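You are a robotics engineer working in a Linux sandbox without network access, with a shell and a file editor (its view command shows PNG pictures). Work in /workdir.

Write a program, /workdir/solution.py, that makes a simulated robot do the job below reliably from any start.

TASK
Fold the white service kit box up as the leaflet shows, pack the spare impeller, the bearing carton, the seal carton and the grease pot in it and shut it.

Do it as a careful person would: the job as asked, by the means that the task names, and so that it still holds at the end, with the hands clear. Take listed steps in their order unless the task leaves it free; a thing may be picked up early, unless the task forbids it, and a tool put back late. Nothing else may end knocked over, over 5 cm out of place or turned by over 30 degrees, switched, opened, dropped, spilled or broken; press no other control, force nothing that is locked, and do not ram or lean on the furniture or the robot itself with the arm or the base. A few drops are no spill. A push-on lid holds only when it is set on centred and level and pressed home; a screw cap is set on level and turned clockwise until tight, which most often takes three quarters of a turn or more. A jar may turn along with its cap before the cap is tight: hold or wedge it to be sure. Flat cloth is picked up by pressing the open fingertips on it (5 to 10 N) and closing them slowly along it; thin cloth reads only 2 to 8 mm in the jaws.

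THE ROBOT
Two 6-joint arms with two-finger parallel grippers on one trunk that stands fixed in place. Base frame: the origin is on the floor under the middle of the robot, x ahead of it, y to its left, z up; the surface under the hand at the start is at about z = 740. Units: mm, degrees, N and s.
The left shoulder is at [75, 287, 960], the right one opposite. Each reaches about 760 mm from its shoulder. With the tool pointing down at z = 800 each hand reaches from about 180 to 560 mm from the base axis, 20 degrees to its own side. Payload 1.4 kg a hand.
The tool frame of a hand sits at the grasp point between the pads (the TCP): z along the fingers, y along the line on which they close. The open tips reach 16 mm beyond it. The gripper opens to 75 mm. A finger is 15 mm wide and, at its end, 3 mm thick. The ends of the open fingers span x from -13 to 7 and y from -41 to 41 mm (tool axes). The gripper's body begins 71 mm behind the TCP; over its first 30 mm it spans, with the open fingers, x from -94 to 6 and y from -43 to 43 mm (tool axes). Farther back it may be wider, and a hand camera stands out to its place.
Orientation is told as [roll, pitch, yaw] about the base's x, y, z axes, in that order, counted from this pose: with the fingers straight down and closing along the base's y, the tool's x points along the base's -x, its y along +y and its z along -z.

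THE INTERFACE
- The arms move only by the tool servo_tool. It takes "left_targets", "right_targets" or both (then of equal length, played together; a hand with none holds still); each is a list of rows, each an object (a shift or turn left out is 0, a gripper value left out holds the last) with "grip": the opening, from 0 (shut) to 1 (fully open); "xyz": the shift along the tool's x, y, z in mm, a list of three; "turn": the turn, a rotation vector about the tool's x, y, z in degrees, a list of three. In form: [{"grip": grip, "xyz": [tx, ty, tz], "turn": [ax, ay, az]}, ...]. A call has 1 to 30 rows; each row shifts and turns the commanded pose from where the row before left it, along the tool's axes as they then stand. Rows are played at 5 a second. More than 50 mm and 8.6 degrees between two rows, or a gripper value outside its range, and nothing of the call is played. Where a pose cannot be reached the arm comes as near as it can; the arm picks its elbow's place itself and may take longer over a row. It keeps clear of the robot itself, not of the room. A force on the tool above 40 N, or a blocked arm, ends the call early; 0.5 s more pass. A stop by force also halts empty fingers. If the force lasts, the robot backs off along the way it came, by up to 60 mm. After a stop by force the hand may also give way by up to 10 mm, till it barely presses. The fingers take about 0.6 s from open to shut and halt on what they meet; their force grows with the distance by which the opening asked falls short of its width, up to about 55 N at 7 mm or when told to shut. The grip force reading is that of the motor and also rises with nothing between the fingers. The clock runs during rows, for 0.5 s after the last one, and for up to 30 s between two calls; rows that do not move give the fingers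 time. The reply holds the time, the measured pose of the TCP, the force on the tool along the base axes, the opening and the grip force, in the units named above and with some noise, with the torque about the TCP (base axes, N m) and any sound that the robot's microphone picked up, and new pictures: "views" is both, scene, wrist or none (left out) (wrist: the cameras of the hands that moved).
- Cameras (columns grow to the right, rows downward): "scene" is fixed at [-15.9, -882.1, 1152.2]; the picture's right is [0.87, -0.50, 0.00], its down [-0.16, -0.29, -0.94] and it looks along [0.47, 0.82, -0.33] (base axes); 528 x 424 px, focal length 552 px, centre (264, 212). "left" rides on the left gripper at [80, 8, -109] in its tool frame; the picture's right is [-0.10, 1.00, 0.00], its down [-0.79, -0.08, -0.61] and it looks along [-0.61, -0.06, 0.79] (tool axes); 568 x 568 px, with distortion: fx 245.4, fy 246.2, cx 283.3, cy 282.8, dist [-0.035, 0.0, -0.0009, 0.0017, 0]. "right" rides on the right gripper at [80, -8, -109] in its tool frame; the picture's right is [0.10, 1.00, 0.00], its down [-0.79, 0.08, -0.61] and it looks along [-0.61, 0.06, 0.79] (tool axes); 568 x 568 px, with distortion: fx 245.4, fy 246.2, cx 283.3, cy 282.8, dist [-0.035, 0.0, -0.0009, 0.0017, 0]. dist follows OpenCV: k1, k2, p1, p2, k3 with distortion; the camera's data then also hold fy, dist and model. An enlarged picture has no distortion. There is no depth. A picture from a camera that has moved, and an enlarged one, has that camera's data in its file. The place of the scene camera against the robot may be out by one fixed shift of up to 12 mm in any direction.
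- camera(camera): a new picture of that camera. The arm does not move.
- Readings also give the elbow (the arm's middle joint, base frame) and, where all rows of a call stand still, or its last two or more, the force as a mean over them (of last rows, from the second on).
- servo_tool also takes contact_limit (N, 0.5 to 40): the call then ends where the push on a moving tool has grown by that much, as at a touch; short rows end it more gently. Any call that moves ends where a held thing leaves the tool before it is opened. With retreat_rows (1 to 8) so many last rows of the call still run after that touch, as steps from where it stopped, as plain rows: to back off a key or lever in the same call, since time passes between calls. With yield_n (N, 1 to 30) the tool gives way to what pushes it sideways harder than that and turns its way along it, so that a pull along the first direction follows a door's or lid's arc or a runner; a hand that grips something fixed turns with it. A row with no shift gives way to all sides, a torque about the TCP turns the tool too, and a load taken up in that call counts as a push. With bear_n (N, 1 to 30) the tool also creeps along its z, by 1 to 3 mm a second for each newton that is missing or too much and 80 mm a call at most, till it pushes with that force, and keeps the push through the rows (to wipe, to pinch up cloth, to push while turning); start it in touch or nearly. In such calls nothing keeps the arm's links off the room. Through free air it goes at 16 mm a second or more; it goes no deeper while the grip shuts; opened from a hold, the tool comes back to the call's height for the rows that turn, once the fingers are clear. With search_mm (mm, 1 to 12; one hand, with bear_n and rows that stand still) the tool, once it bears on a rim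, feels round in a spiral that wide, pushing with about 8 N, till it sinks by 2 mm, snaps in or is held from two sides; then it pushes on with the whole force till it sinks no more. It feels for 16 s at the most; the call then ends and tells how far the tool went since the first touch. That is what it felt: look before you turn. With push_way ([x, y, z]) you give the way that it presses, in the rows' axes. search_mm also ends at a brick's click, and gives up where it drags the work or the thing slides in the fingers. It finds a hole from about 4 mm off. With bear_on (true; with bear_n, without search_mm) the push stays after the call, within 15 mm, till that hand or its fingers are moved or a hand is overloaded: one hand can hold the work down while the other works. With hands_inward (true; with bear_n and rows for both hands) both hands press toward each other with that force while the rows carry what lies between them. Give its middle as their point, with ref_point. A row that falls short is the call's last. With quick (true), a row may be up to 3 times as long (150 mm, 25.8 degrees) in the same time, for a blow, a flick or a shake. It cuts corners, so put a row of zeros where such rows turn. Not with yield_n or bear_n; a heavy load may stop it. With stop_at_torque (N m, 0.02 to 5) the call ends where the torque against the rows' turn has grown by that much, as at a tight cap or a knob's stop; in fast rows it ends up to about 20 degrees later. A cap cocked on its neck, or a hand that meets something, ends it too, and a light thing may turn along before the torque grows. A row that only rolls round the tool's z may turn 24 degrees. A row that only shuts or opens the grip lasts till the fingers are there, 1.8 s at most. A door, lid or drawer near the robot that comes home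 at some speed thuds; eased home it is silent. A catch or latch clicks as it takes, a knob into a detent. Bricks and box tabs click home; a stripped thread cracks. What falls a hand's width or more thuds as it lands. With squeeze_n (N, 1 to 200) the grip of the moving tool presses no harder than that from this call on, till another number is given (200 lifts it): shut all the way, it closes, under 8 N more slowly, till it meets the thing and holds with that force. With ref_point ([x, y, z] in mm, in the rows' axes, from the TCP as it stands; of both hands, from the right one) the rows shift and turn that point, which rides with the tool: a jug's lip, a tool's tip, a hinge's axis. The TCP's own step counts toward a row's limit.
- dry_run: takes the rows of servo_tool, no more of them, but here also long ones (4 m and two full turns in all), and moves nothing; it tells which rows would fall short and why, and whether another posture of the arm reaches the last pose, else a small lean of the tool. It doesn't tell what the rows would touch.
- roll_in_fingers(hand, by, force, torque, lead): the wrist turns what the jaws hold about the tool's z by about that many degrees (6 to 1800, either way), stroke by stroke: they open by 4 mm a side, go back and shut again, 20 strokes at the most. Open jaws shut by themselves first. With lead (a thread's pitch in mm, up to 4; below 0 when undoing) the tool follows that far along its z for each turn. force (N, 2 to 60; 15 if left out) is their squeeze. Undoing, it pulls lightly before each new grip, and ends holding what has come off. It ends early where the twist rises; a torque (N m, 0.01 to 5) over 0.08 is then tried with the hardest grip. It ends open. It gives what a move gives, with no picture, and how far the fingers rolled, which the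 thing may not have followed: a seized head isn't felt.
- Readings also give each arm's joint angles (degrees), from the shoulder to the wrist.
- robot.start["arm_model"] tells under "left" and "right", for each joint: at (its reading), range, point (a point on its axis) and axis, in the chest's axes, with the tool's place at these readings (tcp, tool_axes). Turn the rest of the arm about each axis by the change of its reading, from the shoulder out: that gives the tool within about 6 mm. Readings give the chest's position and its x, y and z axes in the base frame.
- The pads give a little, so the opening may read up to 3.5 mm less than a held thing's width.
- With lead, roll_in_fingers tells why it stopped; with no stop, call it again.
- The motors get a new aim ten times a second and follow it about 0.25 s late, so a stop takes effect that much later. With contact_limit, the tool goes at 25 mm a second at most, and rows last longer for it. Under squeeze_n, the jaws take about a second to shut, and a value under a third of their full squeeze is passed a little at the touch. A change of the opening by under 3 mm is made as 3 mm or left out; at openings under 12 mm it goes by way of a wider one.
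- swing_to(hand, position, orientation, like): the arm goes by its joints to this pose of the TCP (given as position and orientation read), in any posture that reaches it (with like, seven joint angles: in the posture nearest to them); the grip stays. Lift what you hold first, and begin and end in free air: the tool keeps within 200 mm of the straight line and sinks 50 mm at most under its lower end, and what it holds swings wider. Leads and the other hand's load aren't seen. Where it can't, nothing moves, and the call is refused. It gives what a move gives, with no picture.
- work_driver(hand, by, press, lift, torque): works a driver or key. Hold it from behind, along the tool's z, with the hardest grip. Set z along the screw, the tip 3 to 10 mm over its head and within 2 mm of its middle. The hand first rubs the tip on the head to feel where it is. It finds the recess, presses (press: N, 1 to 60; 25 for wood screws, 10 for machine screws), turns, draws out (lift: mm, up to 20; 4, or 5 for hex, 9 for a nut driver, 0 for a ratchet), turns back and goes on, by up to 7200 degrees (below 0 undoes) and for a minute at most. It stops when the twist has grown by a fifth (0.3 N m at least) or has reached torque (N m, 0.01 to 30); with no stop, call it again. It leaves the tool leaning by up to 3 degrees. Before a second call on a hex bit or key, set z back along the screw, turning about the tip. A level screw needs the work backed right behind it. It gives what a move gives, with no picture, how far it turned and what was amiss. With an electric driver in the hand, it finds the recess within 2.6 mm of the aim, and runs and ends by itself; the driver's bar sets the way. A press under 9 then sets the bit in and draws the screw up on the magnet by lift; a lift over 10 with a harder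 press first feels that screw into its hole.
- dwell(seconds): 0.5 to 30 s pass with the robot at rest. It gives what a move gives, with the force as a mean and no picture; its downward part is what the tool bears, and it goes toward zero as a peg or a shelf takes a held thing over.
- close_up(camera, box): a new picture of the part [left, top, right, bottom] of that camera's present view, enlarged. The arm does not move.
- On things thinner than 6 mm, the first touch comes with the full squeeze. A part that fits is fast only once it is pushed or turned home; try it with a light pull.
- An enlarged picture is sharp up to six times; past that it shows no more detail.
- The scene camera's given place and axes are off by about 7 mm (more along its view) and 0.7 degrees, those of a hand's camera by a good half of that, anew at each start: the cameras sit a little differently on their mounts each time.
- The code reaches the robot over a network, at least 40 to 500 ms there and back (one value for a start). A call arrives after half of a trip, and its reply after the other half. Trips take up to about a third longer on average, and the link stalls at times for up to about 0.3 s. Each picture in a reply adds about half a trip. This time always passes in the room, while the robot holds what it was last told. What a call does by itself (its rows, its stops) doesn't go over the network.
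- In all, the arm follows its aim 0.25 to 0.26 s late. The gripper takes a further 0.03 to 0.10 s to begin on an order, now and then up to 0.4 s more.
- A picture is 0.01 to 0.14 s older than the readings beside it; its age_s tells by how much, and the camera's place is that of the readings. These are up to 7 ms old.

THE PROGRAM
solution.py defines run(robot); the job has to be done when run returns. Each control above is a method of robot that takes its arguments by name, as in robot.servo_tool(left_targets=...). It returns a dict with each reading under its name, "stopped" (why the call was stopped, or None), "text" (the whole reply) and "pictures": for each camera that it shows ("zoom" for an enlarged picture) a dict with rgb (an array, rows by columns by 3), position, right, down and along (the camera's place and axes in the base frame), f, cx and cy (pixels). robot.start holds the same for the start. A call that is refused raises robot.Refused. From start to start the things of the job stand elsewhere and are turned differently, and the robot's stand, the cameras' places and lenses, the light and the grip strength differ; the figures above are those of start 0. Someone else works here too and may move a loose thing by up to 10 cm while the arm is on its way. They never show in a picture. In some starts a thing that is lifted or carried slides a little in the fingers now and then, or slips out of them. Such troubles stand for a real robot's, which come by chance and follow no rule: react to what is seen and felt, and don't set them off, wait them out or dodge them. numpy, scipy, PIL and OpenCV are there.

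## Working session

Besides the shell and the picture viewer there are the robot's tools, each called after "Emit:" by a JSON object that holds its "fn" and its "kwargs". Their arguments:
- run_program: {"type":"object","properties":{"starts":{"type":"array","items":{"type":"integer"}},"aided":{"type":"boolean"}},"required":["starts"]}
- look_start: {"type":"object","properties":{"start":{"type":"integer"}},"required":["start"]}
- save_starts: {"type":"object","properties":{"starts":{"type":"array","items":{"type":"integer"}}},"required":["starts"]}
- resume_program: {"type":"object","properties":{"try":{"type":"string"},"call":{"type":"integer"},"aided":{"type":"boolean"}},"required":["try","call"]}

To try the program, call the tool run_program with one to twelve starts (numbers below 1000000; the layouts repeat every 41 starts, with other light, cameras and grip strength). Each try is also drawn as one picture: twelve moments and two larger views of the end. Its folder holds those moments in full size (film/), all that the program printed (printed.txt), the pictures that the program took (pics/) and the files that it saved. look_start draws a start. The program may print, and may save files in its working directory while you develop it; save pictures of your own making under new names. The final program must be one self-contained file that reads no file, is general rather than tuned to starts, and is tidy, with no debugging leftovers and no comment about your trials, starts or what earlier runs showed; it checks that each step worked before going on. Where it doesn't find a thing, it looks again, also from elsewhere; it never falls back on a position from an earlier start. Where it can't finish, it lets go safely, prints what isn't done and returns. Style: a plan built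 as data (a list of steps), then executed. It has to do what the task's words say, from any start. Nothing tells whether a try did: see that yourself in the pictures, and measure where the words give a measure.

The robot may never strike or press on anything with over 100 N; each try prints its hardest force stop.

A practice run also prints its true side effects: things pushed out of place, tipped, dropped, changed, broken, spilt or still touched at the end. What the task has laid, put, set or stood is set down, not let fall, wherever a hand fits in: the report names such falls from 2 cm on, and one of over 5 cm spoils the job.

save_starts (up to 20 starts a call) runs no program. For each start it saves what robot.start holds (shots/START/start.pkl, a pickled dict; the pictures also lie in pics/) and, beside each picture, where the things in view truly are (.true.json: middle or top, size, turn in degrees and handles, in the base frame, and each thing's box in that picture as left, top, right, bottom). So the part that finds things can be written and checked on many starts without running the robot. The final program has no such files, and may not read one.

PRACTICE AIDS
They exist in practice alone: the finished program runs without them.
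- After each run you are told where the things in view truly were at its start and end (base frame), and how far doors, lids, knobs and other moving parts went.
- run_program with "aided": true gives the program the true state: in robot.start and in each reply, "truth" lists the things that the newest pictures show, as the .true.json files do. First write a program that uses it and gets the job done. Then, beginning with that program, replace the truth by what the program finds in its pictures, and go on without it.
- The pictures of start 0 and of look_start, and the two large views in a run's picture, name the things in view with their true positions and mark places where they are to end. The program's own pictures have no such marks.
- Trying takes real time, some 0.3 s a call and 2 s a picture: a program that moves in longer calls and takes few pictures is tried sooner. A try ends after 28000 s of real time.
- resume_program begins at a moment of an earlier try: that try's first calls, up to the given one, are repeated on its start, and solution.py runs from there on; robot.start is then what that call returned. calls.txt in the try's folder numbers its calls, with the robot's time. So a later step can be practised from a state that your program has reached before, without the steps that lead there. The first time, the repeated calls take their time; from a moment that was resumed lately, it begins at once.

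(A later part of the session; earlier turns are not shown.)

```bash
cd /workdir; cat src/p4_folding.py | head -c 29000
```

```text
# --------------------------------------------------------------------------- folding

CREASE_MOMENT = 1.35e-3     # N m for each mm of a crease's length, once it yields
CREASE_YIELD, CREASE_SET = 10.0, 0.56
SETTING_TIME = 5.0          # s for which a fold is held; it then keeps 0.6 of its angle


def rest_after(angle):
    """The angle to which a crease springs back from this one."""
    return CREASE_SET * max(angle - CREASE_YIELD, 0)


def crease_moment(name, rest, angle):
    """The moment that holds a crease at an angle, N m."""
    share = np.clip((angle - rest) / (rest / CREASE_SET + CREASE_YIELD - rest), 0, 1)
    return CREASE_MOMENT * norm(PANEL[name].corners[1] - PANEL[name].corners[0]) * share


def crease_frame(box, name, along):
    """A point on a crease, the ways out to the panel when flat, along the crease and up."""
    panel = PANEL[name]
    out, axis, up = (box.way(way, panel.parent) for way in (panel.out, panel.axis, Z))
    return box.point(panel.hinge, panel.parent) + axis * along, out, axis, up


def edge_spots(name):
    """Places along a crease from which the panel's far edge is straight ahead."""
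    panel = PANEL[name]
    offsets = panel.corners - panel.hinge
    ends = offsets[offsets @ panel.out > panel.width - 0.5] @ panel.axis
    shares = (0.4, 0.6) if name == "inner wall" else (0.2, 0.5, 0.8)
    return [ends.min() + np.ptp(ends) * share for share in shares]


def rolled(out, up, roll, flip, lean):
    """Tool axes that close across a crease, with the hand's top rolled inward and leaned along it."""
    y, z = flip * (out * cosd(roll) + up * sind(roll)), out * sind(roll) - up * cosd(roll)
    return np.c_[cross(y, z), y, z] @ turn(Y, lean)


def lowest_x(axes):
    """The x of the fingertips' end that comes lowest."""
    return 0.5 - 5.5 * np.clip(axes[2, 0] * 10, -1, 1)


def cleared(aim):
    """The pose above an aim from which the hand is free to travel."""
    return aim.backed(45).shifted(35 * Z)


def pressing(spots, force, against=np.zeros(3), shapes=()):
    """The path and its variants for shut fingers that press the card down while the box takes these shapes."""
    def path(box, spot, heading, ahead, aside):
        axes = tool_axes(np.array([ahead, aside, -1]), turn(Z, heading) @ X)
        aim = Aim(box.point([*spot, CARD]), axes, 0, np.array([lowest_x(axes), 0, TIP]), against - force * Z)
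        return [replace(pose, shape=shape) for shape in ({}, *shapes) for pose in (aim, cleared(aim))]
    return path, product(spots, range(0, 360, 45), (-0.2, 0.1, 0.4), (-0.8, -0.4, 0, 0.4, 0.8))


def steadiness(bench, work, holds):
    """For each hold, a margin against the work turning the box on the table or tipping it over the table's edge."""
    edge = np.array([bench.edge, 0, TABLE])
    turning = abs(cross(work.p - holds.p[:, None], work.force)[..., 2]).max(1) / (36 * np.maximum(-holds.force[:, 2], 12))
    pinning = cross(holds.p - edge, holds.force)[:, 1] + cross(work.p - edge, work.force)[:, 1].min()
    return np.minimum(25 * (1 - turning), pinning / 20)


class Hold:
    """While it lasts, the helping hand presses the card down, and the working hand is at its first aim."""

    def __init__(self, rig, path, ways, helping, helps):
        self.rig, self.path, self.helping = rig, path, helping
        self.hand, self.way, self.help = rig.choose_pair(path, ways, helping, helps, partial(steadiness, rig.bench))

    def __enter__(self):
        rig, helper = self.rig, other(self.hand)
        aims = self.path(rig.box, *self.way)
        rig.approach(self.hand, aims[0])
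        rig.look(self.hand)
        press, above = self.helping(rig.box, *self.help)[:2]
        rig.travel(helper, above)
        rig.land({helper: press})
        rig.belief.nudged(1.5, 0.4)
        rig.look(self.hand)
        return self

    def __exit__(self, trouble, *_):
        rig, helper = self.rig, other(self.hand)
        if not trouble:
            rig.go(helper, rig.aim[helper].eased(), cleared(rig.aim[helper]), step=20)


def lift_edge(rig, name, span=64):
    """Start a fold: one fingertip presses inside the crease, the other squeezes the edge, the hand rolls."""
    width = PANEL[name].width

    def straddle(box, along, flip, roll, press=0.0, lift=0.0, inward=0.0, opening=FULL_OPENING, bite=0):
        hinge, out, _, up = crease_frame(box, name, along)
        axes, force = rolled(out, up, roll, flip, 0), lift * (up * cosd(roll) - out * sind(roll))
        tip = np.array([lowest_x(axes), -flip * (opening / 2 + np.clip(1.5 + roll / 3, 0, 3)), TIP])
        return Aim(hinge - out * (span + 3 - width) + up * CARD / 2, axes, opening, tip,
                   force - press * up - inward * out, cross(flip * axes[:, 1] * opening / 1000, force), bite)

    def squeezing(box, along, flip, roll, press, lift):
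        return straddle(box, along, flip, roll, press, lift, 5, span - roll / 6, 26)

    def path(box, *way):
        return [squeezing(box, *way, 22, 19, 4), squeezing(box, *way, -3, 20, 0), straddle(box, *way, -3).shifted(35 * Z)]

    def at(*state):
        return squeezing(box, *way, *state).shifted(off)

    hand, way = rig.choose(path, product(edge_spots(name), (1, -1)))
    rig.approach(hand, path(rig.box, *way)[-1], rig.sweep(hand, path(rig.box, *way)))
    rig.look(hand)
    box = rig.box
    rig.go(hand, straddle(box, *way, -3.5).shifted(10 * Z), step=15)
    rig.go(hand, straddle(box, *way, -3.5, 2), step=4, rest=1)
    touch = straddle(box, *way, -3.5, 2, 0, 1.5, span)
    rig.track(hand, [touch] * 2, most=6, step=3, rest=2)
    off = rig.where(hand) - touch.p
    rig.go(hand, replace(at(-3.5, 20, -1), bite=0))
    for squeeze in (7, 10):
        rig.go(hand, at(-3.5, 20, -1), rest=3, squeeze_n=squeeze)
    rig.go(hand, at(3, 20, 5), swing=1.5, persist=2)
    for a in (9, 15, 22):
        rig.go(hand, at(a, 20, 4.5), swing=0.8, persist=2)
    loose = [straddle(box, *way, *state).shifted(off + up * Z) for *state, up in ((5, 8, 0), (5, 8), (-3, 40))]
    rig.go(hand, at(5, 14, 0), *loose, rest=1, persist=2)
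    rig.go(hand, loose[-1].shifted(35 * Z), step=25, squeeze_n=200)


def raise_edge(rig, name, angle, tip, thrust):
    """Start a fold: the pad of an open finger thrusts against the edge of `tip` and carries it up."""
    width = (PANEL[tip].hinge - PANEL[name].hinge) @ PANEL[name].out + PANEL[tip].width

    def touch(box, along, flip, skew, a, onward=0.0, thrust=0.0, lead=0.0):
        hinge, out, _, up = crease_frame(box, name, along)
        axes = rolled(out, up, 0.2 * a - 5, flip, 0) @ turn(Z, skew)
        pad = np.array([0.5, flip * FULL_OPENING / 2, TIP - min(width * sind(box.angle(name)) + CARD / 2, 10)])
        force = onward * (up * cosd(a) - out * sind(a)) - thrust * min(1, (100 - a) / 85) * (out * cosd(a) + up * sind(a))
        return Aim(hinge + width * (out * cosd(a + lead) + up * sind(a + lead)), axes, FULL_OPENING, pad, force, shape={name: a})

    def path(box, *way):
        rest = box.angle(name)
        beside = touch(box, *way, rest).shifted(7 * box.way(PANEL[name].out, PANEL[name].parent))
        return [beside.shifted((18 + width * sind(angle)) * Z), beside, *[touch(box, *way, a, need + 0.6, thrust, 300 / width) for a in (rest, 15, angle)]]

    need = crease_moment(name, 0, 90) / width * 1000
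    out = rig.box.way(PANEL[name].out)
    with Hold(rig, path, product(edge_spots(tip), (1, -1), (0, -12, 12)), *pressing(behind(name), 10 + 1.2 * thrust, 0.35 * thrust * out)) as hold:
        hand, way, box = hold.hand, hold.way, rig.box
        rest, beside = box.angle(name), path(box, *way)[1]
        rig.go(hand, beside.shifted(8 * Z))
        rig.go(hand, replace(beside, force=-1.5 * Z), step=4, rest=1)
        rig.go(hand, touch(box, *way, rest, -1.5, 2), rest=1)
        rig.go(hand, touch(box, *way, rest, -1, thrust))
        low, a, extra = rig.where(hand)[2] - width * sind(rest), rest, 0.0
        for _ in range(25):
            aim = touch(box, *way, a, need + extra, thrust, 300 / width)
            rig.go(hand, aim, step=3)
            before, a = a, np.degrees(np.arcsin(np.clip((rig.where(hand)[2] - low) / width, 0, 1)))
            extra += 0.6 * (a - before < 120 / width)
            if a > angle or extra > 2.5 or (touch(box, *way, a).p - rig.where(hand)) @ out > 25:
                break
        rig.go(hand, rig.here(hand).shifted(5 * out), path(box, *way)[0])


def behind(name, backs=(50, 90, 130)):
    """Places on a panel's parent that lie behind its crease."""
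    panel, parent = PANEL[name], PANEL[PANEL[name].parent]
    spots = [panel.hinge - panel.out * back + panel.axis * along for back in backs for along in range(-60, 61, 30)]
    return [tuple(spot[:2]) for spot in spots if (spot @ parent.normals.T < (parent.corners * parent.normals).sum(1) - 14).all()]


def pushing(box, name, along, roll, flip, lean, need, depth, opening=0):
    """A finger whose back touches a panel's outside near its edge; `need` N at the edge turn the panel."""
    panel = PANEL[name]
    out, radial, onward = box.way(panel.out), box.way(panel.out, name), box.way(Z, name)
    angle = (atand(radial[2], radial @ out) + 45) % 360 - 45
    edge = box.point(panel.hinge + panel.axis * along + panel.out * panel.width - Z * CARD / 2, name)
    axes = rolled(out, Z, roll, flip, lean)
    if angle < 90 + roll:       # the edge lies against the finger's back, where only friction carries it up
        p = edge + (out * sind(roll) - Z * cosd(roll)) * depth + flip * axes[:, 1] * (3 + depth / 6)
        slope = min(90 - angle, 9 - roll)
        force = (Z * sind(slope) - out * cosd(slope)) * need / sind(angle + slope)
    else:
        p = edge - radial * depth * 0.8 - onward * (1 + 3.5 * cosd(angle - 90 - roll))
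        force = onward * need * panel.width / (panel.width - depth * 0.8)
    return Aim(p, axes, opening, np.array([lowest_x(axes), -flip * opening / 2, TIP]), force)


def fold_over(rig, name, angle):
    """Push a lifted panel over to an angle while the other hand holds its parent down."""
    width = PANEL[name].width

    def path(box, along, flip, lean, first, last):
        rest, out = box.angle(name), box.way(PANEL[name].out)

        def at(a):
            roll, depth = np.interp(a, (30, 90), (first, last)), np.interp(a, (60, 90), (min(width * sind(rest), 12), 12))
            need = 900 * crease_moment(name, rest, a + 4) / width + np.interp(a, (134, 146), (0, 4))     # then the ears bend too
            return replace(pushing(box.folded({name: a}), name, along, roll, flip, lean, need, depth), shape={name: a})
        beside = at(rest).eased().shifted(8 * out)
        pushes = [at(a) for a in np.r_[np.linspace(rest, 132, 10), np.linspace(132, angle, 4)[1:]]]
        back = [at(a).eased() for a in np.linspace(angle, 0.55 * angle, 4)[1:]]
        return [beside.shifted(30 * Z), beside, *pushes, *back, back[-1].shifted(4 * out + 35 * Z)]

    ways = product(edge_spots(name), (1, -1), (-25, 0, 25, 45), np.array([-30, -20]) + max(rig.box.angle(name), 10), (0, 20))
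    with Hold(rig, path, ways, *pressing(behind(name, (50, 90)), 20, shapes=[{name: a} for a in (90, 120, angle)])) as hold:
        hand, aims = hold.hand, path(rig.box, *hold.way)
        rig.go(hand, aims[0], aims[1].shifted(8 * Z), step=15)
        rig.go(hand, replace(aims[1], force=-1.5 * Z), replace(aims[2], force=aims[2].force - Z), step=4, rest=1)
        rig.track(hand, aims[3:-4] + aims[-5:-4] * 2, step=4)
        rig.wait(SETTING_TIME)
        rig.go(hand, *aims[-4:], step=15)


def twist_ear(rig, name, last=154):
    """Pinch an ear from above and turn it round its crease while the other hand holds the base."""
    ear, side = PANEL[name], PANEL[name].parent

    def path(box, flip, upright, lean, ahead):
        rest = box.angle(name)

        def at(a, opening=CARD, upright=upright):
            shape = {side: upright, name: a}
            bent = box.folded(shape)
            out, top = bent.way(ear.out, name), bent.way(PANEL[side].out, name)
            pinch = bent.point(ear.hinge + ear.out * (32 if flip < 0 else 36) + PANEL[side].out * 2, name)
            axes = tool_axes(-top * cosd(lean) + out * sind(lean), flip * out)
            torque = bent.way(ear.axis, name) * crease_moment(name, rest, a) * (opening == CARD)
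            return Aim(pinch, axes, opening, torque=torque, bite=9 * (opening == CARD), shape=shape, touching=(name, side))
        first, final = replace(at(rest + ahead, 60), p=at(rest, 60, box.angle(side)).p, shape={}), at(90, 30, 87)
        return [first.backed(40), first, *[at(a) for a in np.linspace(rest + ahead, last, 6)],
                at(90, upright=87).eased(), final, final.backed(40)]

    ways = product((1, -1), (78, 85), (-20, 0, 20), (0, 15))
    with Hold(rig, path, ways, *pressing(product((-40, 0, 40), (-120, -50, 50, 120)), 12)) as hold:
        hand, aims = hold.hand, path(rig.box, *hold.way)
        rig.go(hand, *aims[:2])
        rig.pinch(hand, aims[2], 30)
        rig.go(hand, *aims[3:-3], swing=7, rest=1)
        rig.wait(SETTING_TIME)
        rig.go(hand, *aims[-3:], swing=8, step=15, squeeze_n=200)


def tip_up(rig, name, angle):
    """Start a fold from its other end: one hand keeps the panel flat, the other pinches a side and tips the box up."""
    panel = PANEL[name]

    def tipped(a):
        return {name: a, "lying": name}

    def path(box, side, v, flip, lean):
        def at(a, opening=CARD, lift=0.0):
            shape = {**tipped(a), side: box.angle(side) - 0.25 * a * ("side" in name)}
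            bent, wall = box.folded(shape), PANEL[side]
            axes = tool_axes(bent.way(Y * sind(lean) - wall.out * cosd(lean), side), bent.way(flip * Y))
            return Aim(bent.point(wall.hinge + 33 * wall.out + v * Y, side), axes, opening, force=lift * bent.way(Z),
                       bite=9 * (opening == CARD), shape=shape, touching=(side,))
        lifting = [at(a, lift=2.5) for a in np.linspace(0, angle, 7)[1:]]
        return [at(0, 30).backed(45), at(0, 30), at(0), *lifting, *[at(a) for a in np.linspace(angle, 0, 5)[1:]], at(0, 30), at(0, 30).backed(45)]

    sides = [side for side in ("left side", "right side") if side != name]
    ways = product(sides, *(((-30, 30), (1, -1), (-30, 0, 30)) if "side" in name else ((-15,), (1, -1), (15, 30, 45, 55))))
    spots = [tuple(panel.hinge + 24 * panel.out + along * panel.axis)[:2] for along in (-40, -15, 15, 40)]
    with Hold(rig, path, ways, *pressing(spots, 21, shapes=[tipped(angle)])) as hold:
        hand, aims = hold.hand, path(rig.box, *hold.way)
        rig.go(hand, *aims[:2])
        rig.pinch(hand, aims[2], 30)
        rig.go(hand, *aims[3:9], swing=5)
        rig.wait(SETTING_TIME)
        rig.go(hand, *aims[9:11], swing=5)
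    rig.go(hand, *aims[11:], swing=5, squeeze_n=200)


def swing_lid(rig, last=165):
    """Put the shut fingers behind the lifted lid and push it up and over, so that both its creases set."""
    def shape(a):
        return {"back wall": min(a, 90), "lid": max(a - 90, 0)}

    def path(box, along, flip, first, lean):
        rest = box.angle("back wall") + box.angle("lid")

        def at(a, off=0.0, force=1.5, deep=1):
            bent = box.folded(shape(a))
            roll, under = np.interp(a, (20, 100, 160), (first, -25, -10)), np.interp(a, (20, 60, 150), (15, 20, 80))
            gap = max(under * sind(roll + 90 - a), 0) + 4 + off
            axes = rolled(box.way(Y), Z, roll, flip, lean)
            return Aim(bent.point([along, 343 - under * deep, -gap], "flap"), axes, 0, force=bent.way(force * Z, "flap"),
                       shape=shape(a), touching=("flap",), alone=a > 125)
        back = [replace(at(a, force=0), shape={}, touching=("flap", "lid"), alone=True) for a in np.linspace(last, 80, 4)[1:]]
        return [at(rest, 12, 0, -1.5), at(rest, 12, 0), *map(at, np.r_[np.linspace(rest, 125, 7), np.linspace(125, last, 4)[1:]]), *back, back[-1].backed(40)]

    ways = product((-45, 0, 45), (1, -1), (-55, -40), (-30, 0, 30))
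    with Hold(rig, path, ways, *pressing(product((-45, 0, 45), (-40, -25)), 14, shapes=[shape(125)])) as hold:
        hand, aims = hold.hand, path(rig.box, *hold.way)
        rig.go(hand, *aims[:9], step=15)
    for name, angle in shape(125).items():
        rig.belief.expect(name, angle, 10)
    rig.park(other(hand))
    rig.go(hand, *aims[9:-4], step=15)
    rig.wait(SETTING_TIME)
    rig.go(hand, *aims[-4:], step=20)


def change_to(box, goal):
    return np.r_[goal[:2] - box.place[:2], wrapped(goal[2] - box.place[2])]


def carry(rig, goal):
    """Pinch a standing wall and slide the box to a new place."""
    change = change_to(rig.box, goal)

    def path(box, u, v, flip, lean):
        thick = CARD if abs(u) > 90 else 10
        axes = rolled(box.way(X if thick == CARD else Y), Z, 0, flip, lean)
        first = Aim(box.point([u, v, 36]), axes, thick, bite=9, touching=tuple(INDEX))
        aims = []
        for share in np.linspace(0, 1, 5):
            moved = Box(box.place + change * share, box.angles)
            aims.append(replace(first, p=moved.point([u, v, 36]), axes=moved.axes @ box.axes.T @ axes, shape={"place": tuple(moved.place)}))
        before, after = (replace(aim, opening=30, bite=0) for aim in (aims[0], aims[-1]))
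        return [before.backed(40), before, *aims, after, after.backed(40)]

    walls = {"left side": (-96.5, -30), "right side": (96.5, -30), "inner wall": (0, -83.2)}
    spots = [spot for name, spot in walls.items() if rig.box.angle(name) > 80]
    hand, way = rig.choose(path, [(*spot, flip, lean) for spot, flip, lean in product(spots, (1, -1), (-30, 0, 30))])
    aims = path(rig.box, *way)
    rig.approach(hand, aims[0], rig.sweep(hand, aims))
    rig.look(hand)
    aims = path(rig.box, *way)
    rig.go(hand, *aims[:2])
    rig.pinch(hand, aims[2], 30)
    rig.go(hand, *aims[3:-2], step=12, rest=2)
    rig.belief.x[PLACE] += change
    rig.go(hand, *aims[-2:], squeeze_n=200)


def twist_panel(rig, name, pinches, carried, last):
    """Pinch a panel of the lid and turn it round its crease while the other hand holds the base.

    `pinches` are places on the flat blank; `carried` are the angles by which the lid may give way meanwhile."""
    panel, moving = PANEL[name], (name, "back wall", "lid")

    def path(box, pinch, flip, lean, ahead, given):
        rest = np.array([box.angle(crease) for crease in moving])

        def at(angles, opening=CARD):
            shape = dict(zip(moving, angles))
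            bent, inward = box.folded(shape), turn(Z, lean) @ -Y
            axes = tool_axes(bent.way(inward, name), bent.way(flip * cross(inward, Z), name))
            torque = bent.way(panel.axis, name) * crease_moment(name, rest[0], angles[0]) * (opening == CARD)
            return Aim(bent.point([*pinch, CARD / 2], name), axes, opening, torque=torque, bite=9 * (opening == CARD),
                       shape=shape, touching=(name,))
        first, final = rest + [ahead, 0, 0], np.array([last, *(rest[1:] + given * np.array([0.6, 0.4]))])
        start = replace(at(first, 40), p=at(rest).p, shape={})
        loose = max(0.6 * last, first[0]), *(rest[1:] + final[1:]) / 2
        return [start.backed(35), start, *map(at, np.linspace(first, final, 7)), at(loose).eased(), at(loose, 22), at(loose, 22).backed(30)]

    ways = product(pinches, (1, -1), (-45, -30, -15, 0, 15, 30, 45), (0, 20), carried)
    with Hold(rig, path, ways, *pressing(product((-55, 0, 55), (-45, -10)), 12)) as hold:
        hand, aims = hold.hand, path(rig.box, *hold.way)
        rig.go(hand, *aims[:2])
        rig.pinch(hand, aims[2], 40)
        for aim in aims[3:-3]:
            rig.go(hand, aim, swing=7, persist=2)
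        rig.wait(SETTING_TIME)
        rig.go(hand, *aims[-3:], swing=8, step=15, squeeze_n=200, persist=2)


def twist_wing(rig, name):
    twist_panel(rig, name, [(123 * np.sign(PANEL[name].hinge[0]), 274)], (0, 20), 152)


def twist_flap(rig):
    """The flap is left well short of square: it then presses on the front wall and keeps the lid shut."""
    twist_panel(rig, "flap", [(-40, 329), (40, 329)], (0, -12), 100)


def shut_lid(rig):
    """One hand stands the back wall up and lowers the lid; the other holds the front wall as a shoehorn for the flap."""
    def horn(box, u, flip, lean):
        def at(roll, gap, outward=0, down=0):
            return Aim(box.point([u, -78, 54]), rolled(box.way(-Y), Z, -roll, flip, lean), gap,
                       np.array([0.5, -flip * gap / 2, TIP - 11]), box.way([0, -outward, -down]), touching=tuple(INDEX))
        return [at(45, 27, 0, 4), at(45, 27).shifted(45 * Z), at(35, 30, 0, 1), at(25, 35), at(14, 40), at(14, 40).backed(50)]

    def path(box, along, flip, lean, last):
        back, lid = box.angle("back wall"), box.angle("lid")

        def at(upright, over, reach, push, drag=0.0, off=0.0):
            a, shape = upright + over, {"back wall": upright, "lid": over}
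            bent, axes = box.folded(shape), rolled(box.way(Y), Z, np.interp(a, (45, 110, 180), (-60, -45, last)), flip, lean)
            spot = [along, 137.5 + reach, -off - np.interp(a, (45, 90, 160), (8, 4, 0))]
            return Aim(bent.point(spot, "lid"), axes, 0, force=bent.way([0, drag * push, push], "lid"), shape=shape, touching=("lid",))
        reach, low = np.interp(back + lid, (45, 85), (140, 15)), max(back, 42)
        sliding = [at(back + (low - back) * share, lid + 10 * share, reach + (15 - reach) * share, 0.5 + share) for share in (0, 0.33, 0.67, 1)]
        rising = [at(a, lid + 14, 18, np.interp(a, (42, 90), (1, 3.5))) for a in np.linspace(low, 90, 4)[1:]]
        climbing = [at(90, *state, 0.6) for state in ((57, 35, 3.5), (61, 65, 2.5), (63, 95, 2), (64, 115, 2))]
        closing = [at(90, over, 110, push, 0.2) for over, push in ((63, 4), (66, 7), (72, 8), (78, 8), (82, 9))]
        return [at(back, lid, reach, 0, off=15).backed(35), at(back, lid, reach, 0, off=15), *sliding, *rising, *climbing, *closing,
                at(90, 90, 110, 12, 0.2)]

    with Hold(rig, path, product((-30, 0, 30), (1, -1), (-30, 0, 30), (-30, -15)), horn, product((-25, 0, 25), (1, -1), (-20, 0, 20))) as hold:
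        hand, helper, aims = hold.hand, other(hold.hand), path(rig.box, *hold.way)
        horns = horn(rig.box, *hold.help)
        for aim in aims[:14]:
            rig.go(hand, aim, step=8)
        for aim in horns[2:5]:
            rig.go(helper, aim, swing=3)
        for aim in aims[14:-1]:
            rig.go(hand, aim, step=4, rest=1)
        rig.go(helper, horns[5])
    for share in (0.1, 0.4, 0.7, 1):
        if rig.where(hand)[2] > aims[-1].p[2]:
            rig.go(hand, replace(aims[-1], force=aims[-1].force * share), step=3, rest=2)
    rig.wait(SETTING_TIME)
    rig.go(hand, aims[-1].eased().shifted(15 * Z), step=5)
    rig.go(hand, aims[-1].eased().shifted(120 * Z + 60 * rig.box.way(Y)), step=20)


def roll_front(rig, opening=58):
    """Push the front wall up and the inner wall over it, then squeeze the two until the tabs click."""
    names = "front wall", "wall top", "inner wall"

    def straddle(box, along, flip, lean, v, z, gap, roll=0, inner=False, **load):
        """The fingertip outside the wall, or the inner one, is at v and z."""
        axes = rolled(box.way(-Y), Z, roll, flip, lean)
        return Aim(box.point([-along, v, z]), axes, gap, np.array([lowest_x(axes), (0.5 - inner) * flip * gap, TIP]),
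                   shape=dict(zip(names, (90, 90, np.interp(z, (20, 52), (90, 10))))), **load)

    def from_flat(box, roll, *way):
        rest, out = [box.angle(name) for name in names], box.way(-Y)

        def push(angles, need, depth=14):
            shape = dict(zip(names, angles))
            tilt = np.interp(sum(angles), (40, 120), (-10, roll))
            return replace(pushing(box.folded(shape), "inner wall", way[0], tilt, *way[1:], need, depth, opening), shape=shape)
        under = push(rest, 0.6, 18)
        beside = under.eased().shifted(12 * out)
        rising = [under] + [push((a, rest[1] + 4, rest[2] + 3), 2.2, 18) for a in np.linspace(rest[0] + 10, 90, 6)]
        over = [push((88, a, 10), 4) for a in np.linspace(15, 60, 4)]
        down = [straddle(box, *way, -48, z, 56, inner=True, force=pull * out - 7 * Z) for z, pull in ((59, 2), (49, 1.5), (43, 0))]
        return [beside.shifted(40 * Z), beside, *rising, *over, *down]

    def from_half_rolled(box, _, *way):
        """The outer finger stands the front wall up before the inner one comes down on the inner wall."""
        rest, out = box.angle(names[0]), box.way(-Y)
        rising = [replace(straddle(box, *way, -89 - 35 * cosd(a), 35 * sind(a), 62, -25, force=-push * out), shape={names[0]: a}, touching=names)
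                  for a, push in zip(np.linspace(rest, 88, 4), (0, 2, 4, 6))]
        beside = rising[0].shifted(12 * out)
        return [beside.shifted(45 * Z), beside, *rising, straddle(box, *way, -90, 35, 44, -10, force=-4 * out - 7 * Z, touching=names)]

    def squeezes(box, way, z):
        """Lift the tabs over the base to their slots, then draw the inner wall down."""
        return [straddle(box, *way, -88, z, 10, tilt, force=-down * Z, bite=10, touching=names)
                for tilt, down in ((5, 3), (-6, 3), (10, 7), (10, 18))]

    def path(box, *way):
        begun = sum(box.angle(name) for name in names) > 125
        return (from_half_rolled if begun else from_flat)(box, *way) + squeezes(box, way[1:], 9)

    ways = product((0, 10), (-15, 15), (1, -1), (-20, 0, 20))
    with Hold(rig, path, ways, *pressing([(u, v) for u in (-20, 0, 20) for v in (30, 50)], 18)) as hold:
        hand, box, way, aims = hold.hand, rig.box, hold.way[1:], path(rig.box, *hold.way)
        rig.go(hand, *aims[:2])
        for aim in aims[2:-4]:
            rig.go(hand, aim, step=6, persist=3)
        rig.heard = ""
        for down in (3, 10, 16):
            rig.go(hand, straddle(box, *way, -87.5, 9, 31, 5, force=-down * Z), step=5, rest=1, squeeze_n=10, persist=3)
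            if rig.where(hand)[2] < TABLE + 15:
                break
        for z in (11, 17, 17):
            for aim, squeeze in zip(squeezes(box, way, z), (45, 45, 8, 12)):
                if "click" not in rig.heard:
                    rig.go(hand, aim, rest=3, squeeze_n=squeeze, persist=3)
            if "click" in rig.heard:
                break
            rig.go(hand, *[straddle(box, *way, -90, up, 17, 5) for up in (9, 20)], step=5, rest=1, persist=3)
        free, top = straddle(box, *way, -95, 12, 24), straddle(box, *way, -83.5, 54, 0)
        rig.go(hand, free, free.backed(58), top.shifted(12 * Z), step=20, squeeze_n=200)
        if "click" in rig.heard:
            rig.go(hand, top, replace(top, force=-18 * Z), step=4, rest=2)
            rig.go(hand, top, top.backed(40), step=15)


def drag(rig, goal, force=12):
    """Slide the blank over the table, pressing it down with both hands."""
    start, change = rig.box.place, 1.1 * change_to(rig.box, goal)
    spots = [list(product((-50, 0, 50), vs)) for vs in ((-120, -50), (160, 220))]
    count = int(max(norm(change[:2]) / 20, abs(change[2]) / 5)) + 1

    def path(box, spot, heading, ahead, aside, count=1):
        axes = tool_axes(np.array([ahead, aside, -1]), turn(Z, heading) @ X)
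        points = [Box(start + change * share, box.angles).point([*spot, CARD]) for share in np.linspace(0, 1, count + 1)]
        pull = unit(points[1] - points[0]) * 0.42 * force
        aims = [Aim(p, axes, 0, np.array([lowest_x(axes), 0, TIP]), pull - force * Z) for p in points]
        return [aims[0].eased().shifted(40 * Z), *aims, aims[-1].eased().shifted(40 * Z)]

    ways = [list(product(part, range(0, 360, 90), (-0.2, 0.1, 0.4, 0.7), (-0.4, 0, 0.4))) for part in spots]
    hand, *chosen = rig.choose_pair(path, ways[0], path, ways[1], lambda work, holds: 99 + 0 * holds.opening)
    paths = {h: path(rig.box, *way, count) for h, way in zip((hand, other(hand)), chosen)}
    rig.approach(hand, paths[hand][0])
    rig.travel(other(hand), paths[other(hand)][0])
    rig.look(hand)
    rig.move({h: [aims[1].eased(), replace(aims[1], force=-force * Z), *aims[1:-1]] for h, aims in paths.items()}, step=8, rest=2)
    spots = [rig.where(h) for h in paths]
    rig.move({h: [rig.here(h), rig.here(h).shifted(60 * Z)] for h in paths}, step=20)
    before = [aims[1].p for aims in paths.values()]
    turned = atand(*(spots[1] - spots[0])[1::-1]) - atand(*(before[1] - before[0])[1::-1])
    middle = np.mean(spots, 0) + turn(Z, turned) @ (rig.box.origin - np.mean(before, 0))
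    rig.belief.x[PLACE] = *middle[:2], start[2] + wrapped(turned)
    rig.belief.nudged(0.15 * norm(change[:2]), 0.15 * abs(change[2]))
```

```bash
cd /workdir; cat src/p4_folding.py | tail -c +29001; echo ------; cat src/p5_packing.py
```

```text
------


# --------------------------------------------------------------------------- keeping track of things

def survey(rig):
    """Find the blank, the bench and the items, and learn the errors of the arms and cameras."""
    views = list(rig.first.values())
    find_blank(rig, views)
    rig.bench = find_bench(views, rig.box)
    for hand in HANDS:
        s, middle, fingers_seen = side_of(hand), rig.box.point([0, 30, 0]), False
        out = unit((middle - shoulder(hand)) * [1, 1, 0])
        near = middle - out * max((middle - shoulder(hand)) @ out - 400, 30) + 110 * Z
        aims = [Aim(np.array([350, -380.0 * s, 950]), turn(Z, -5 * s) @ DOWN @ turn(Y, -25), FULL_OPENING)]
        for heading, pitch, roll, back in ((0, 10, 0, 40), (-60, 25, 20, -10), (60, 25, -25, 20), (0, 40, 0, 30), (80, 15, 25, -20)):
            axes = turn(cross(out, Z), pitch) @ turn(out, roll * s) @ tool_axes(-Z, turn(Z, heading * s) @ -out)
            aims.append(Aim(near - out * back, axes, FULL_OPENING))
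        for aim in aims:
            if min(rig.margins(hand, [aim], rig.box).values()) > 3:
                rig.approach(hand, aim)
                fingers_seen = fingers_seen or rig.belief.see_fingers(rig.view(hand, (170, 130, 400, 360)))
                views.append(rig.view(hand))
                rig.belief.see_box(views[-1])
        rig.park(hand)
    views += look_round(rig)
    for view in views:
        view.eye, view.axes = rig.belief.camera(*view.source, rig.belief.x)
    rig.bench = find_bench(views, rig.box)
    spot_items(rig, views)


def find_blank(rig, views):
    """Try the flat blank either way round; if neither fits, look from the watch posts too."""
    for _ in range(2):
        fits = []
        for yaw in (0, 180):
            belief = deepcopy(rig.belief)
            belief.x[PLACE] = find_box(views, Box((420, 0, yaw), 0 * rig.box.angles), np.arange(yaw - 90, yaw + 90, 6))
            belief.nudged(15, 3)
            fits.append((sum(belief.see_box(copy(view)) or 0 for view in views) / len(views), belief))
        share, belief = max(fits, key=lambda fit: fit[0])
        rig.belief.x[PLACE] = belief.x[PLACE]
        if share > 0.55:
            rig.belief = belief
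            for view in views:
                view.eye, view.axes = belief.camera(*view.source, belief.x)
            return
        rig.bench = find_bench(views, rig.box)
        views = look_round(rig)
    raise Trouble("the blank was not found")


def look_round(rig):
    """Whole pictures from both watch posts and from the fixed camera."""
    for hand in sorted(HANDS, key=lambda hand: -rig.aim[hand].p[2]):
        rig.park(hand)
    return [rig.view(camera) for camera in (*HANDS, "scene")]


def inspect(rig, likely):
    """Measure the box from both watch posts; `likely` gives the creases that may have moved and their likely angles."""
    before, former = rig.box, deepcopy(rig.belief)
    for name, angle in likely.items():
        rig.belief.expect(name, angle, 20)
    rig.belief.nudged(5, 2)
    for hand in sorted(HANDS, key=lambda hand: -rig.aim[hand].p[2]):
        rig.park(hand)
    fits = []
    for reach in (0, 60, 220):
        belief = deepcopy(rig.belief)
        if reach:
            yaws = belief.x[PLACE][2] + np.arange(-1, 1.01, 20 / reach) * reach / 4
            belief.x[PLACE] = find_box(look_round(rig), belief.box, yaws, reach)
        corners = np.r_[belief.box.corners(), Box(belief.box.place, before.angles).corners()]
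        views = [rig.close_view(hand, corners, 20) for hand in HANDS]
        fits.append(fit_box(belief, views, before, list(likely)))
        if fits[-1][0] > 0.7:
            break
    share, belief = max(fits, key=lambda fit: fit[0])
    rig.belief = belief if share > 0.5 else former
    if rig.belief is former:
        raise Trouble("the box can't be made out")
    for item in rig.items:
        if item.inside is not None:
            item.place = rig.box.point(item.inside)


def fit_box(belief, views, before, unsure):
    """Find the box's place by its sure parts, then the unsure creases; returns the share of rim found and the belief.

    If that moves the box, the creases are sought once more from its new place."""
    for _ in range(3):
        trial = deepcopy(belief)
        if unsure:
            rough = deepcopy(belief)
            for view in views:
                rough.see_box(view, unsure)
            box = rough.box
            box = find_shape(views, [box, box.folded({name: before.angle(name) for name in unsure})], unsure)
            trial.x[PLACE] = box.place
            for name in unsure:
                trial.expect(name, box.angle(name), 2)
        start = trial.box
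        share = np.mean([trial.see_box(view) or 0 for view in views])
        if norm(trial.box.corners(["base"]) - start.corners(["base"])).max() < 3:
            break
        belief.x[PLACE] = trial.x[PLACE]
    return share, trial


def spot_items(rig, views):
    """Find the items that are lost, or whose places these views show bare."""
    for item in rig.items:
        if item.place is None or (bare_table(views, item.top(0.5)).mean() > 0.7
                                  and max(view.at(view.mask(item.colour), item.top(0.5)).mean() for view in views) < 0.2):
            place = find_item(views, item, rig.bench, rig.box)
            if place is not None:
                item.settle(place + Z * CARD * (rig.box.distances(place[None] + CARD * Z).min() < 2), rig.box)


def search(rig, item):
    """Look for a lost item from one place after another."""
    views = look_round(rig)
    posts = [(hand, x, y, heading) for x, y, heading in ((350, 380, 5), (400, 130, -30), (300, 450, 40)) for hand in HANDS]
    for hand, x, y, heading in posts:
        spot_items(rig, views)
        if item.place is not None:
            return
        s = side_of(hand)
        with suppress(Trouble):
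            rig.approach(hand, Aim(np.array([x, -s * y, 960.0]), turn(Z, -s * heading) @ DOWN @ turn(Y, -20), FULL_OPENING))
            views.append(rig.view(hand))
    raise Trouble(f"the {item.name} was not found")


# --------------------------------------------------------------------------- handling the items

SLOTS = list(product((-44, 44), (-32, 30)))     # where the items go: clear of the wings and the flap


def gripping(item, place, heading, pitch, opening, **rest):
    """The fingertips stand on either side of an item, level with its underside."""
    axes = turn(Z, heading) @ DOWN @ turn(Y, -pitch)
    return Aim(place, axes, opening, np.array([lowest_x(axes), 0, TIP]), item=item, **rest)


def taking(item):
    def path(box, heading, pitch):
        low = gripping(item, item.place, heading, pitch, FULL_OPENING)
        return [low.backed(55).shifted(-12 * low.axes[:, 0]), low.shifted(28 * Z), low]
    return path


def setting(item):
    def path(box, spot, heading, pitch):
        low = gripping(item, np.array(spot), heading, pitch, item.width, bite=12)
        loose = replace(low, opening=min(item.width + 14, FULL_OPENING), bite=0)
        height = 40 + 40 * (spot[2] > TABLE + 1)
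        return [low.shifted(height * Z), low, loose, loose.shifted(height * Z)]
    return path


def sight_item(rig, hand, item):
    """Measure an item's place in a close picture; returns by how much it was off, or None if it isn't there."""
    view = rig.close_view(hand, item.corners(), 45)
    seen = fit_item(view, item)
    if seen is None and view.at(view.mask(item.colour), item.top(0.75)).mean() > 0.6 and item.inside is not None:
        return 0
    if seen is None:
        return item.lose()
    shift, turned = seen.place - item.place, item.square * ((seen.yaw - item.yaw + 45) % 90 - 45)
    item.settle(seen.place, rig.box)
    item.yaw += turned
    return norm(shift) + abs(turned) / 2


def plan_shift(rig, item, spots, headings, pitches):
    """The hand, and its ways to take an item and to set it down; a carton is best taken square on."""
    options = []
    for skews in ((0,), (-12, 12), (-24, 24)) if item.square else ((-30, 0, 30),):
        grips = [item.yaw + quarter + skew for quarter in range(0, 360, 90) for skew in skews]
        for hand, pitch in product(HANDS, pitches):
            takes = rig.rank(taking(item), product(grips, [pitch]), [hand])
            sets = takes and rig.rank(setting(item), product(spots, headings, [pitch]), [hand])
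            if sets:
                score = soft_min([takes[0].score, sets[0].score, 14]) - abs(pitch) / 15 - item.square * skews[-1] / 3
                options.append((score, hand, takes[0].way, sets[0].way))
    if not options:
        raise OutOfReach(f"the {item.name} can't be reached")
    return max(options, key=lambda option: option[0])[1:]


def shift_item(rig, item, spots, headings, pitches):
    """Take an item and set it down at one of these spots."""
    for _ in range(7):
        if item.place is None:
            search(rig, item)
        hand, (heading, pitch), (spot, *way) = plan_shift(rig, item, spots, headings, pitches)
        rig.approach(hand, taking(item)(rig.box, heading, pitch)[0])
        yaw, off = item.yaw, sight_item(rig, hand, item)
        if off is not None and off < 9:
            break
    else:
        raise Trouble(f"the {item.name} can't be made out")
    _, over, low = taking(item)(rig.box, heading + item.yaw - yaw, pitch)
    rig.go(hand, over, step=15, rest=1)
    rig.go(hand, low.shifted(4 * Z), replace(low, force=-1.5 * Z), step=6, rest=1)
    rise = rig.where(hand)[2] - low.p[2]
    if rise > 13:
        raise Trouble(f"a finger landed on the {item.name}")
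    low = low.shifted(max(rise + 0.5, 0) * Z)
    rig.go(hand, low, rest=1)
    rig.held[hand] = held = replace(low, opening=item.width, bite=12)
    rig.go(hand, held, rest=5, squeeze_n=20)
    rig.go(hand, held.shifted(40 * Z), step=10, rest=1)
    if abs(rig.opening(hand) - item.width) > 8:
        raise Trouble(f"the {item.name} is not in the fingers")
    box, spot = rig.box, np.array(spot)
    rig.approach(hand, setting(item)(box, spot, *way)[0])
    if spot[2] > TABLE + 1:
        rig.look(hand)
        spot = rig.box.point(box.local(spot))
    set_down(rig, hand, spot, *way)


def set_down(rig, hand, spot, heading, pitch):
    """Lower the held item until it bears on what is under it, then let go."""
    item = rig.held[hand].item
    above, low, loose, clear = setting(item)(rig.box, spot, heading, pitch)
    rig.go(hand, above, low.shifted(12 * Z), step=10, rest=1)
    rig.go(hand, replace(low, force=-3 * Z), step=4, rest=2)
    rise = max(rig.where(hand)[2] - low.p[2], 0) * Z
    rig.go(hand, low.shifted(rise), rest=1)
    rig.go(hand, loose.shifted(rise), rest=3, squeeze_n=200)
    del rig.held[hand]
    item.settle(low.p, rig.box)
    item.yaw, item.missed = heading, ()
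    rig.go(hand, clear, step=12, rest=1)
    sight_item(rig, hand, item)


def set_aside(rig, item, places):
    """Put an item on a bare spot that the box, at any of these places, leaves free."""
    spots = rig.bench.spots
    others = [thing.distances(spots) - 75 for thing in rig.items if thing is not item and thing.place is not None]
    free = np.min([Box(place, rig.box.angles).distances(spots).min(0) - 115 for place in places] + others, 0) > 0
    spots = spots[free & (abs(spots[:, 1]) > 380) & (spots[:, 1] * item.place[1] > 0)]
    spots = spots[np.argsort(norm(abs(spots[:, :2]) - [380, 450]))[:4]]
    shift_item(rig, item, list(map(tuple, spots)), range(-90, 91, 30), (-18, 0, 15, 30, 45))


def packed(item):
    return item.inside is not None and abs(item.inside[:2] - SLOTS).max(1).min() < 13


def pack(rig, item):
    """Put an item in a free corner of the tray, after first fetching it nearer if need be."""
    if item.place is None:
        search(rig, item)
    box = rig.box
    spots = [box.point([*slot, CARD]) for slot in SLOTS]
    spots = [tuple(spot) for spot in spots
             if all(thing is item or thing.place is None or thing.distances(spot) > item.width / 2 + 3 for thing in rig.items)]
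    own_row = [spot for spot in spots if (spot[1] - box.origin[1]) * item.place[1] > 0]
    for choice in (own_row, spots):
        with suppress(OutOfReach):
            return shift_item(rig, item, choice, box.place[2] + np.arange(0, 360, 90 if item.square else 30), (0, 15))
    set_aside(rig, item, [box.place])
```

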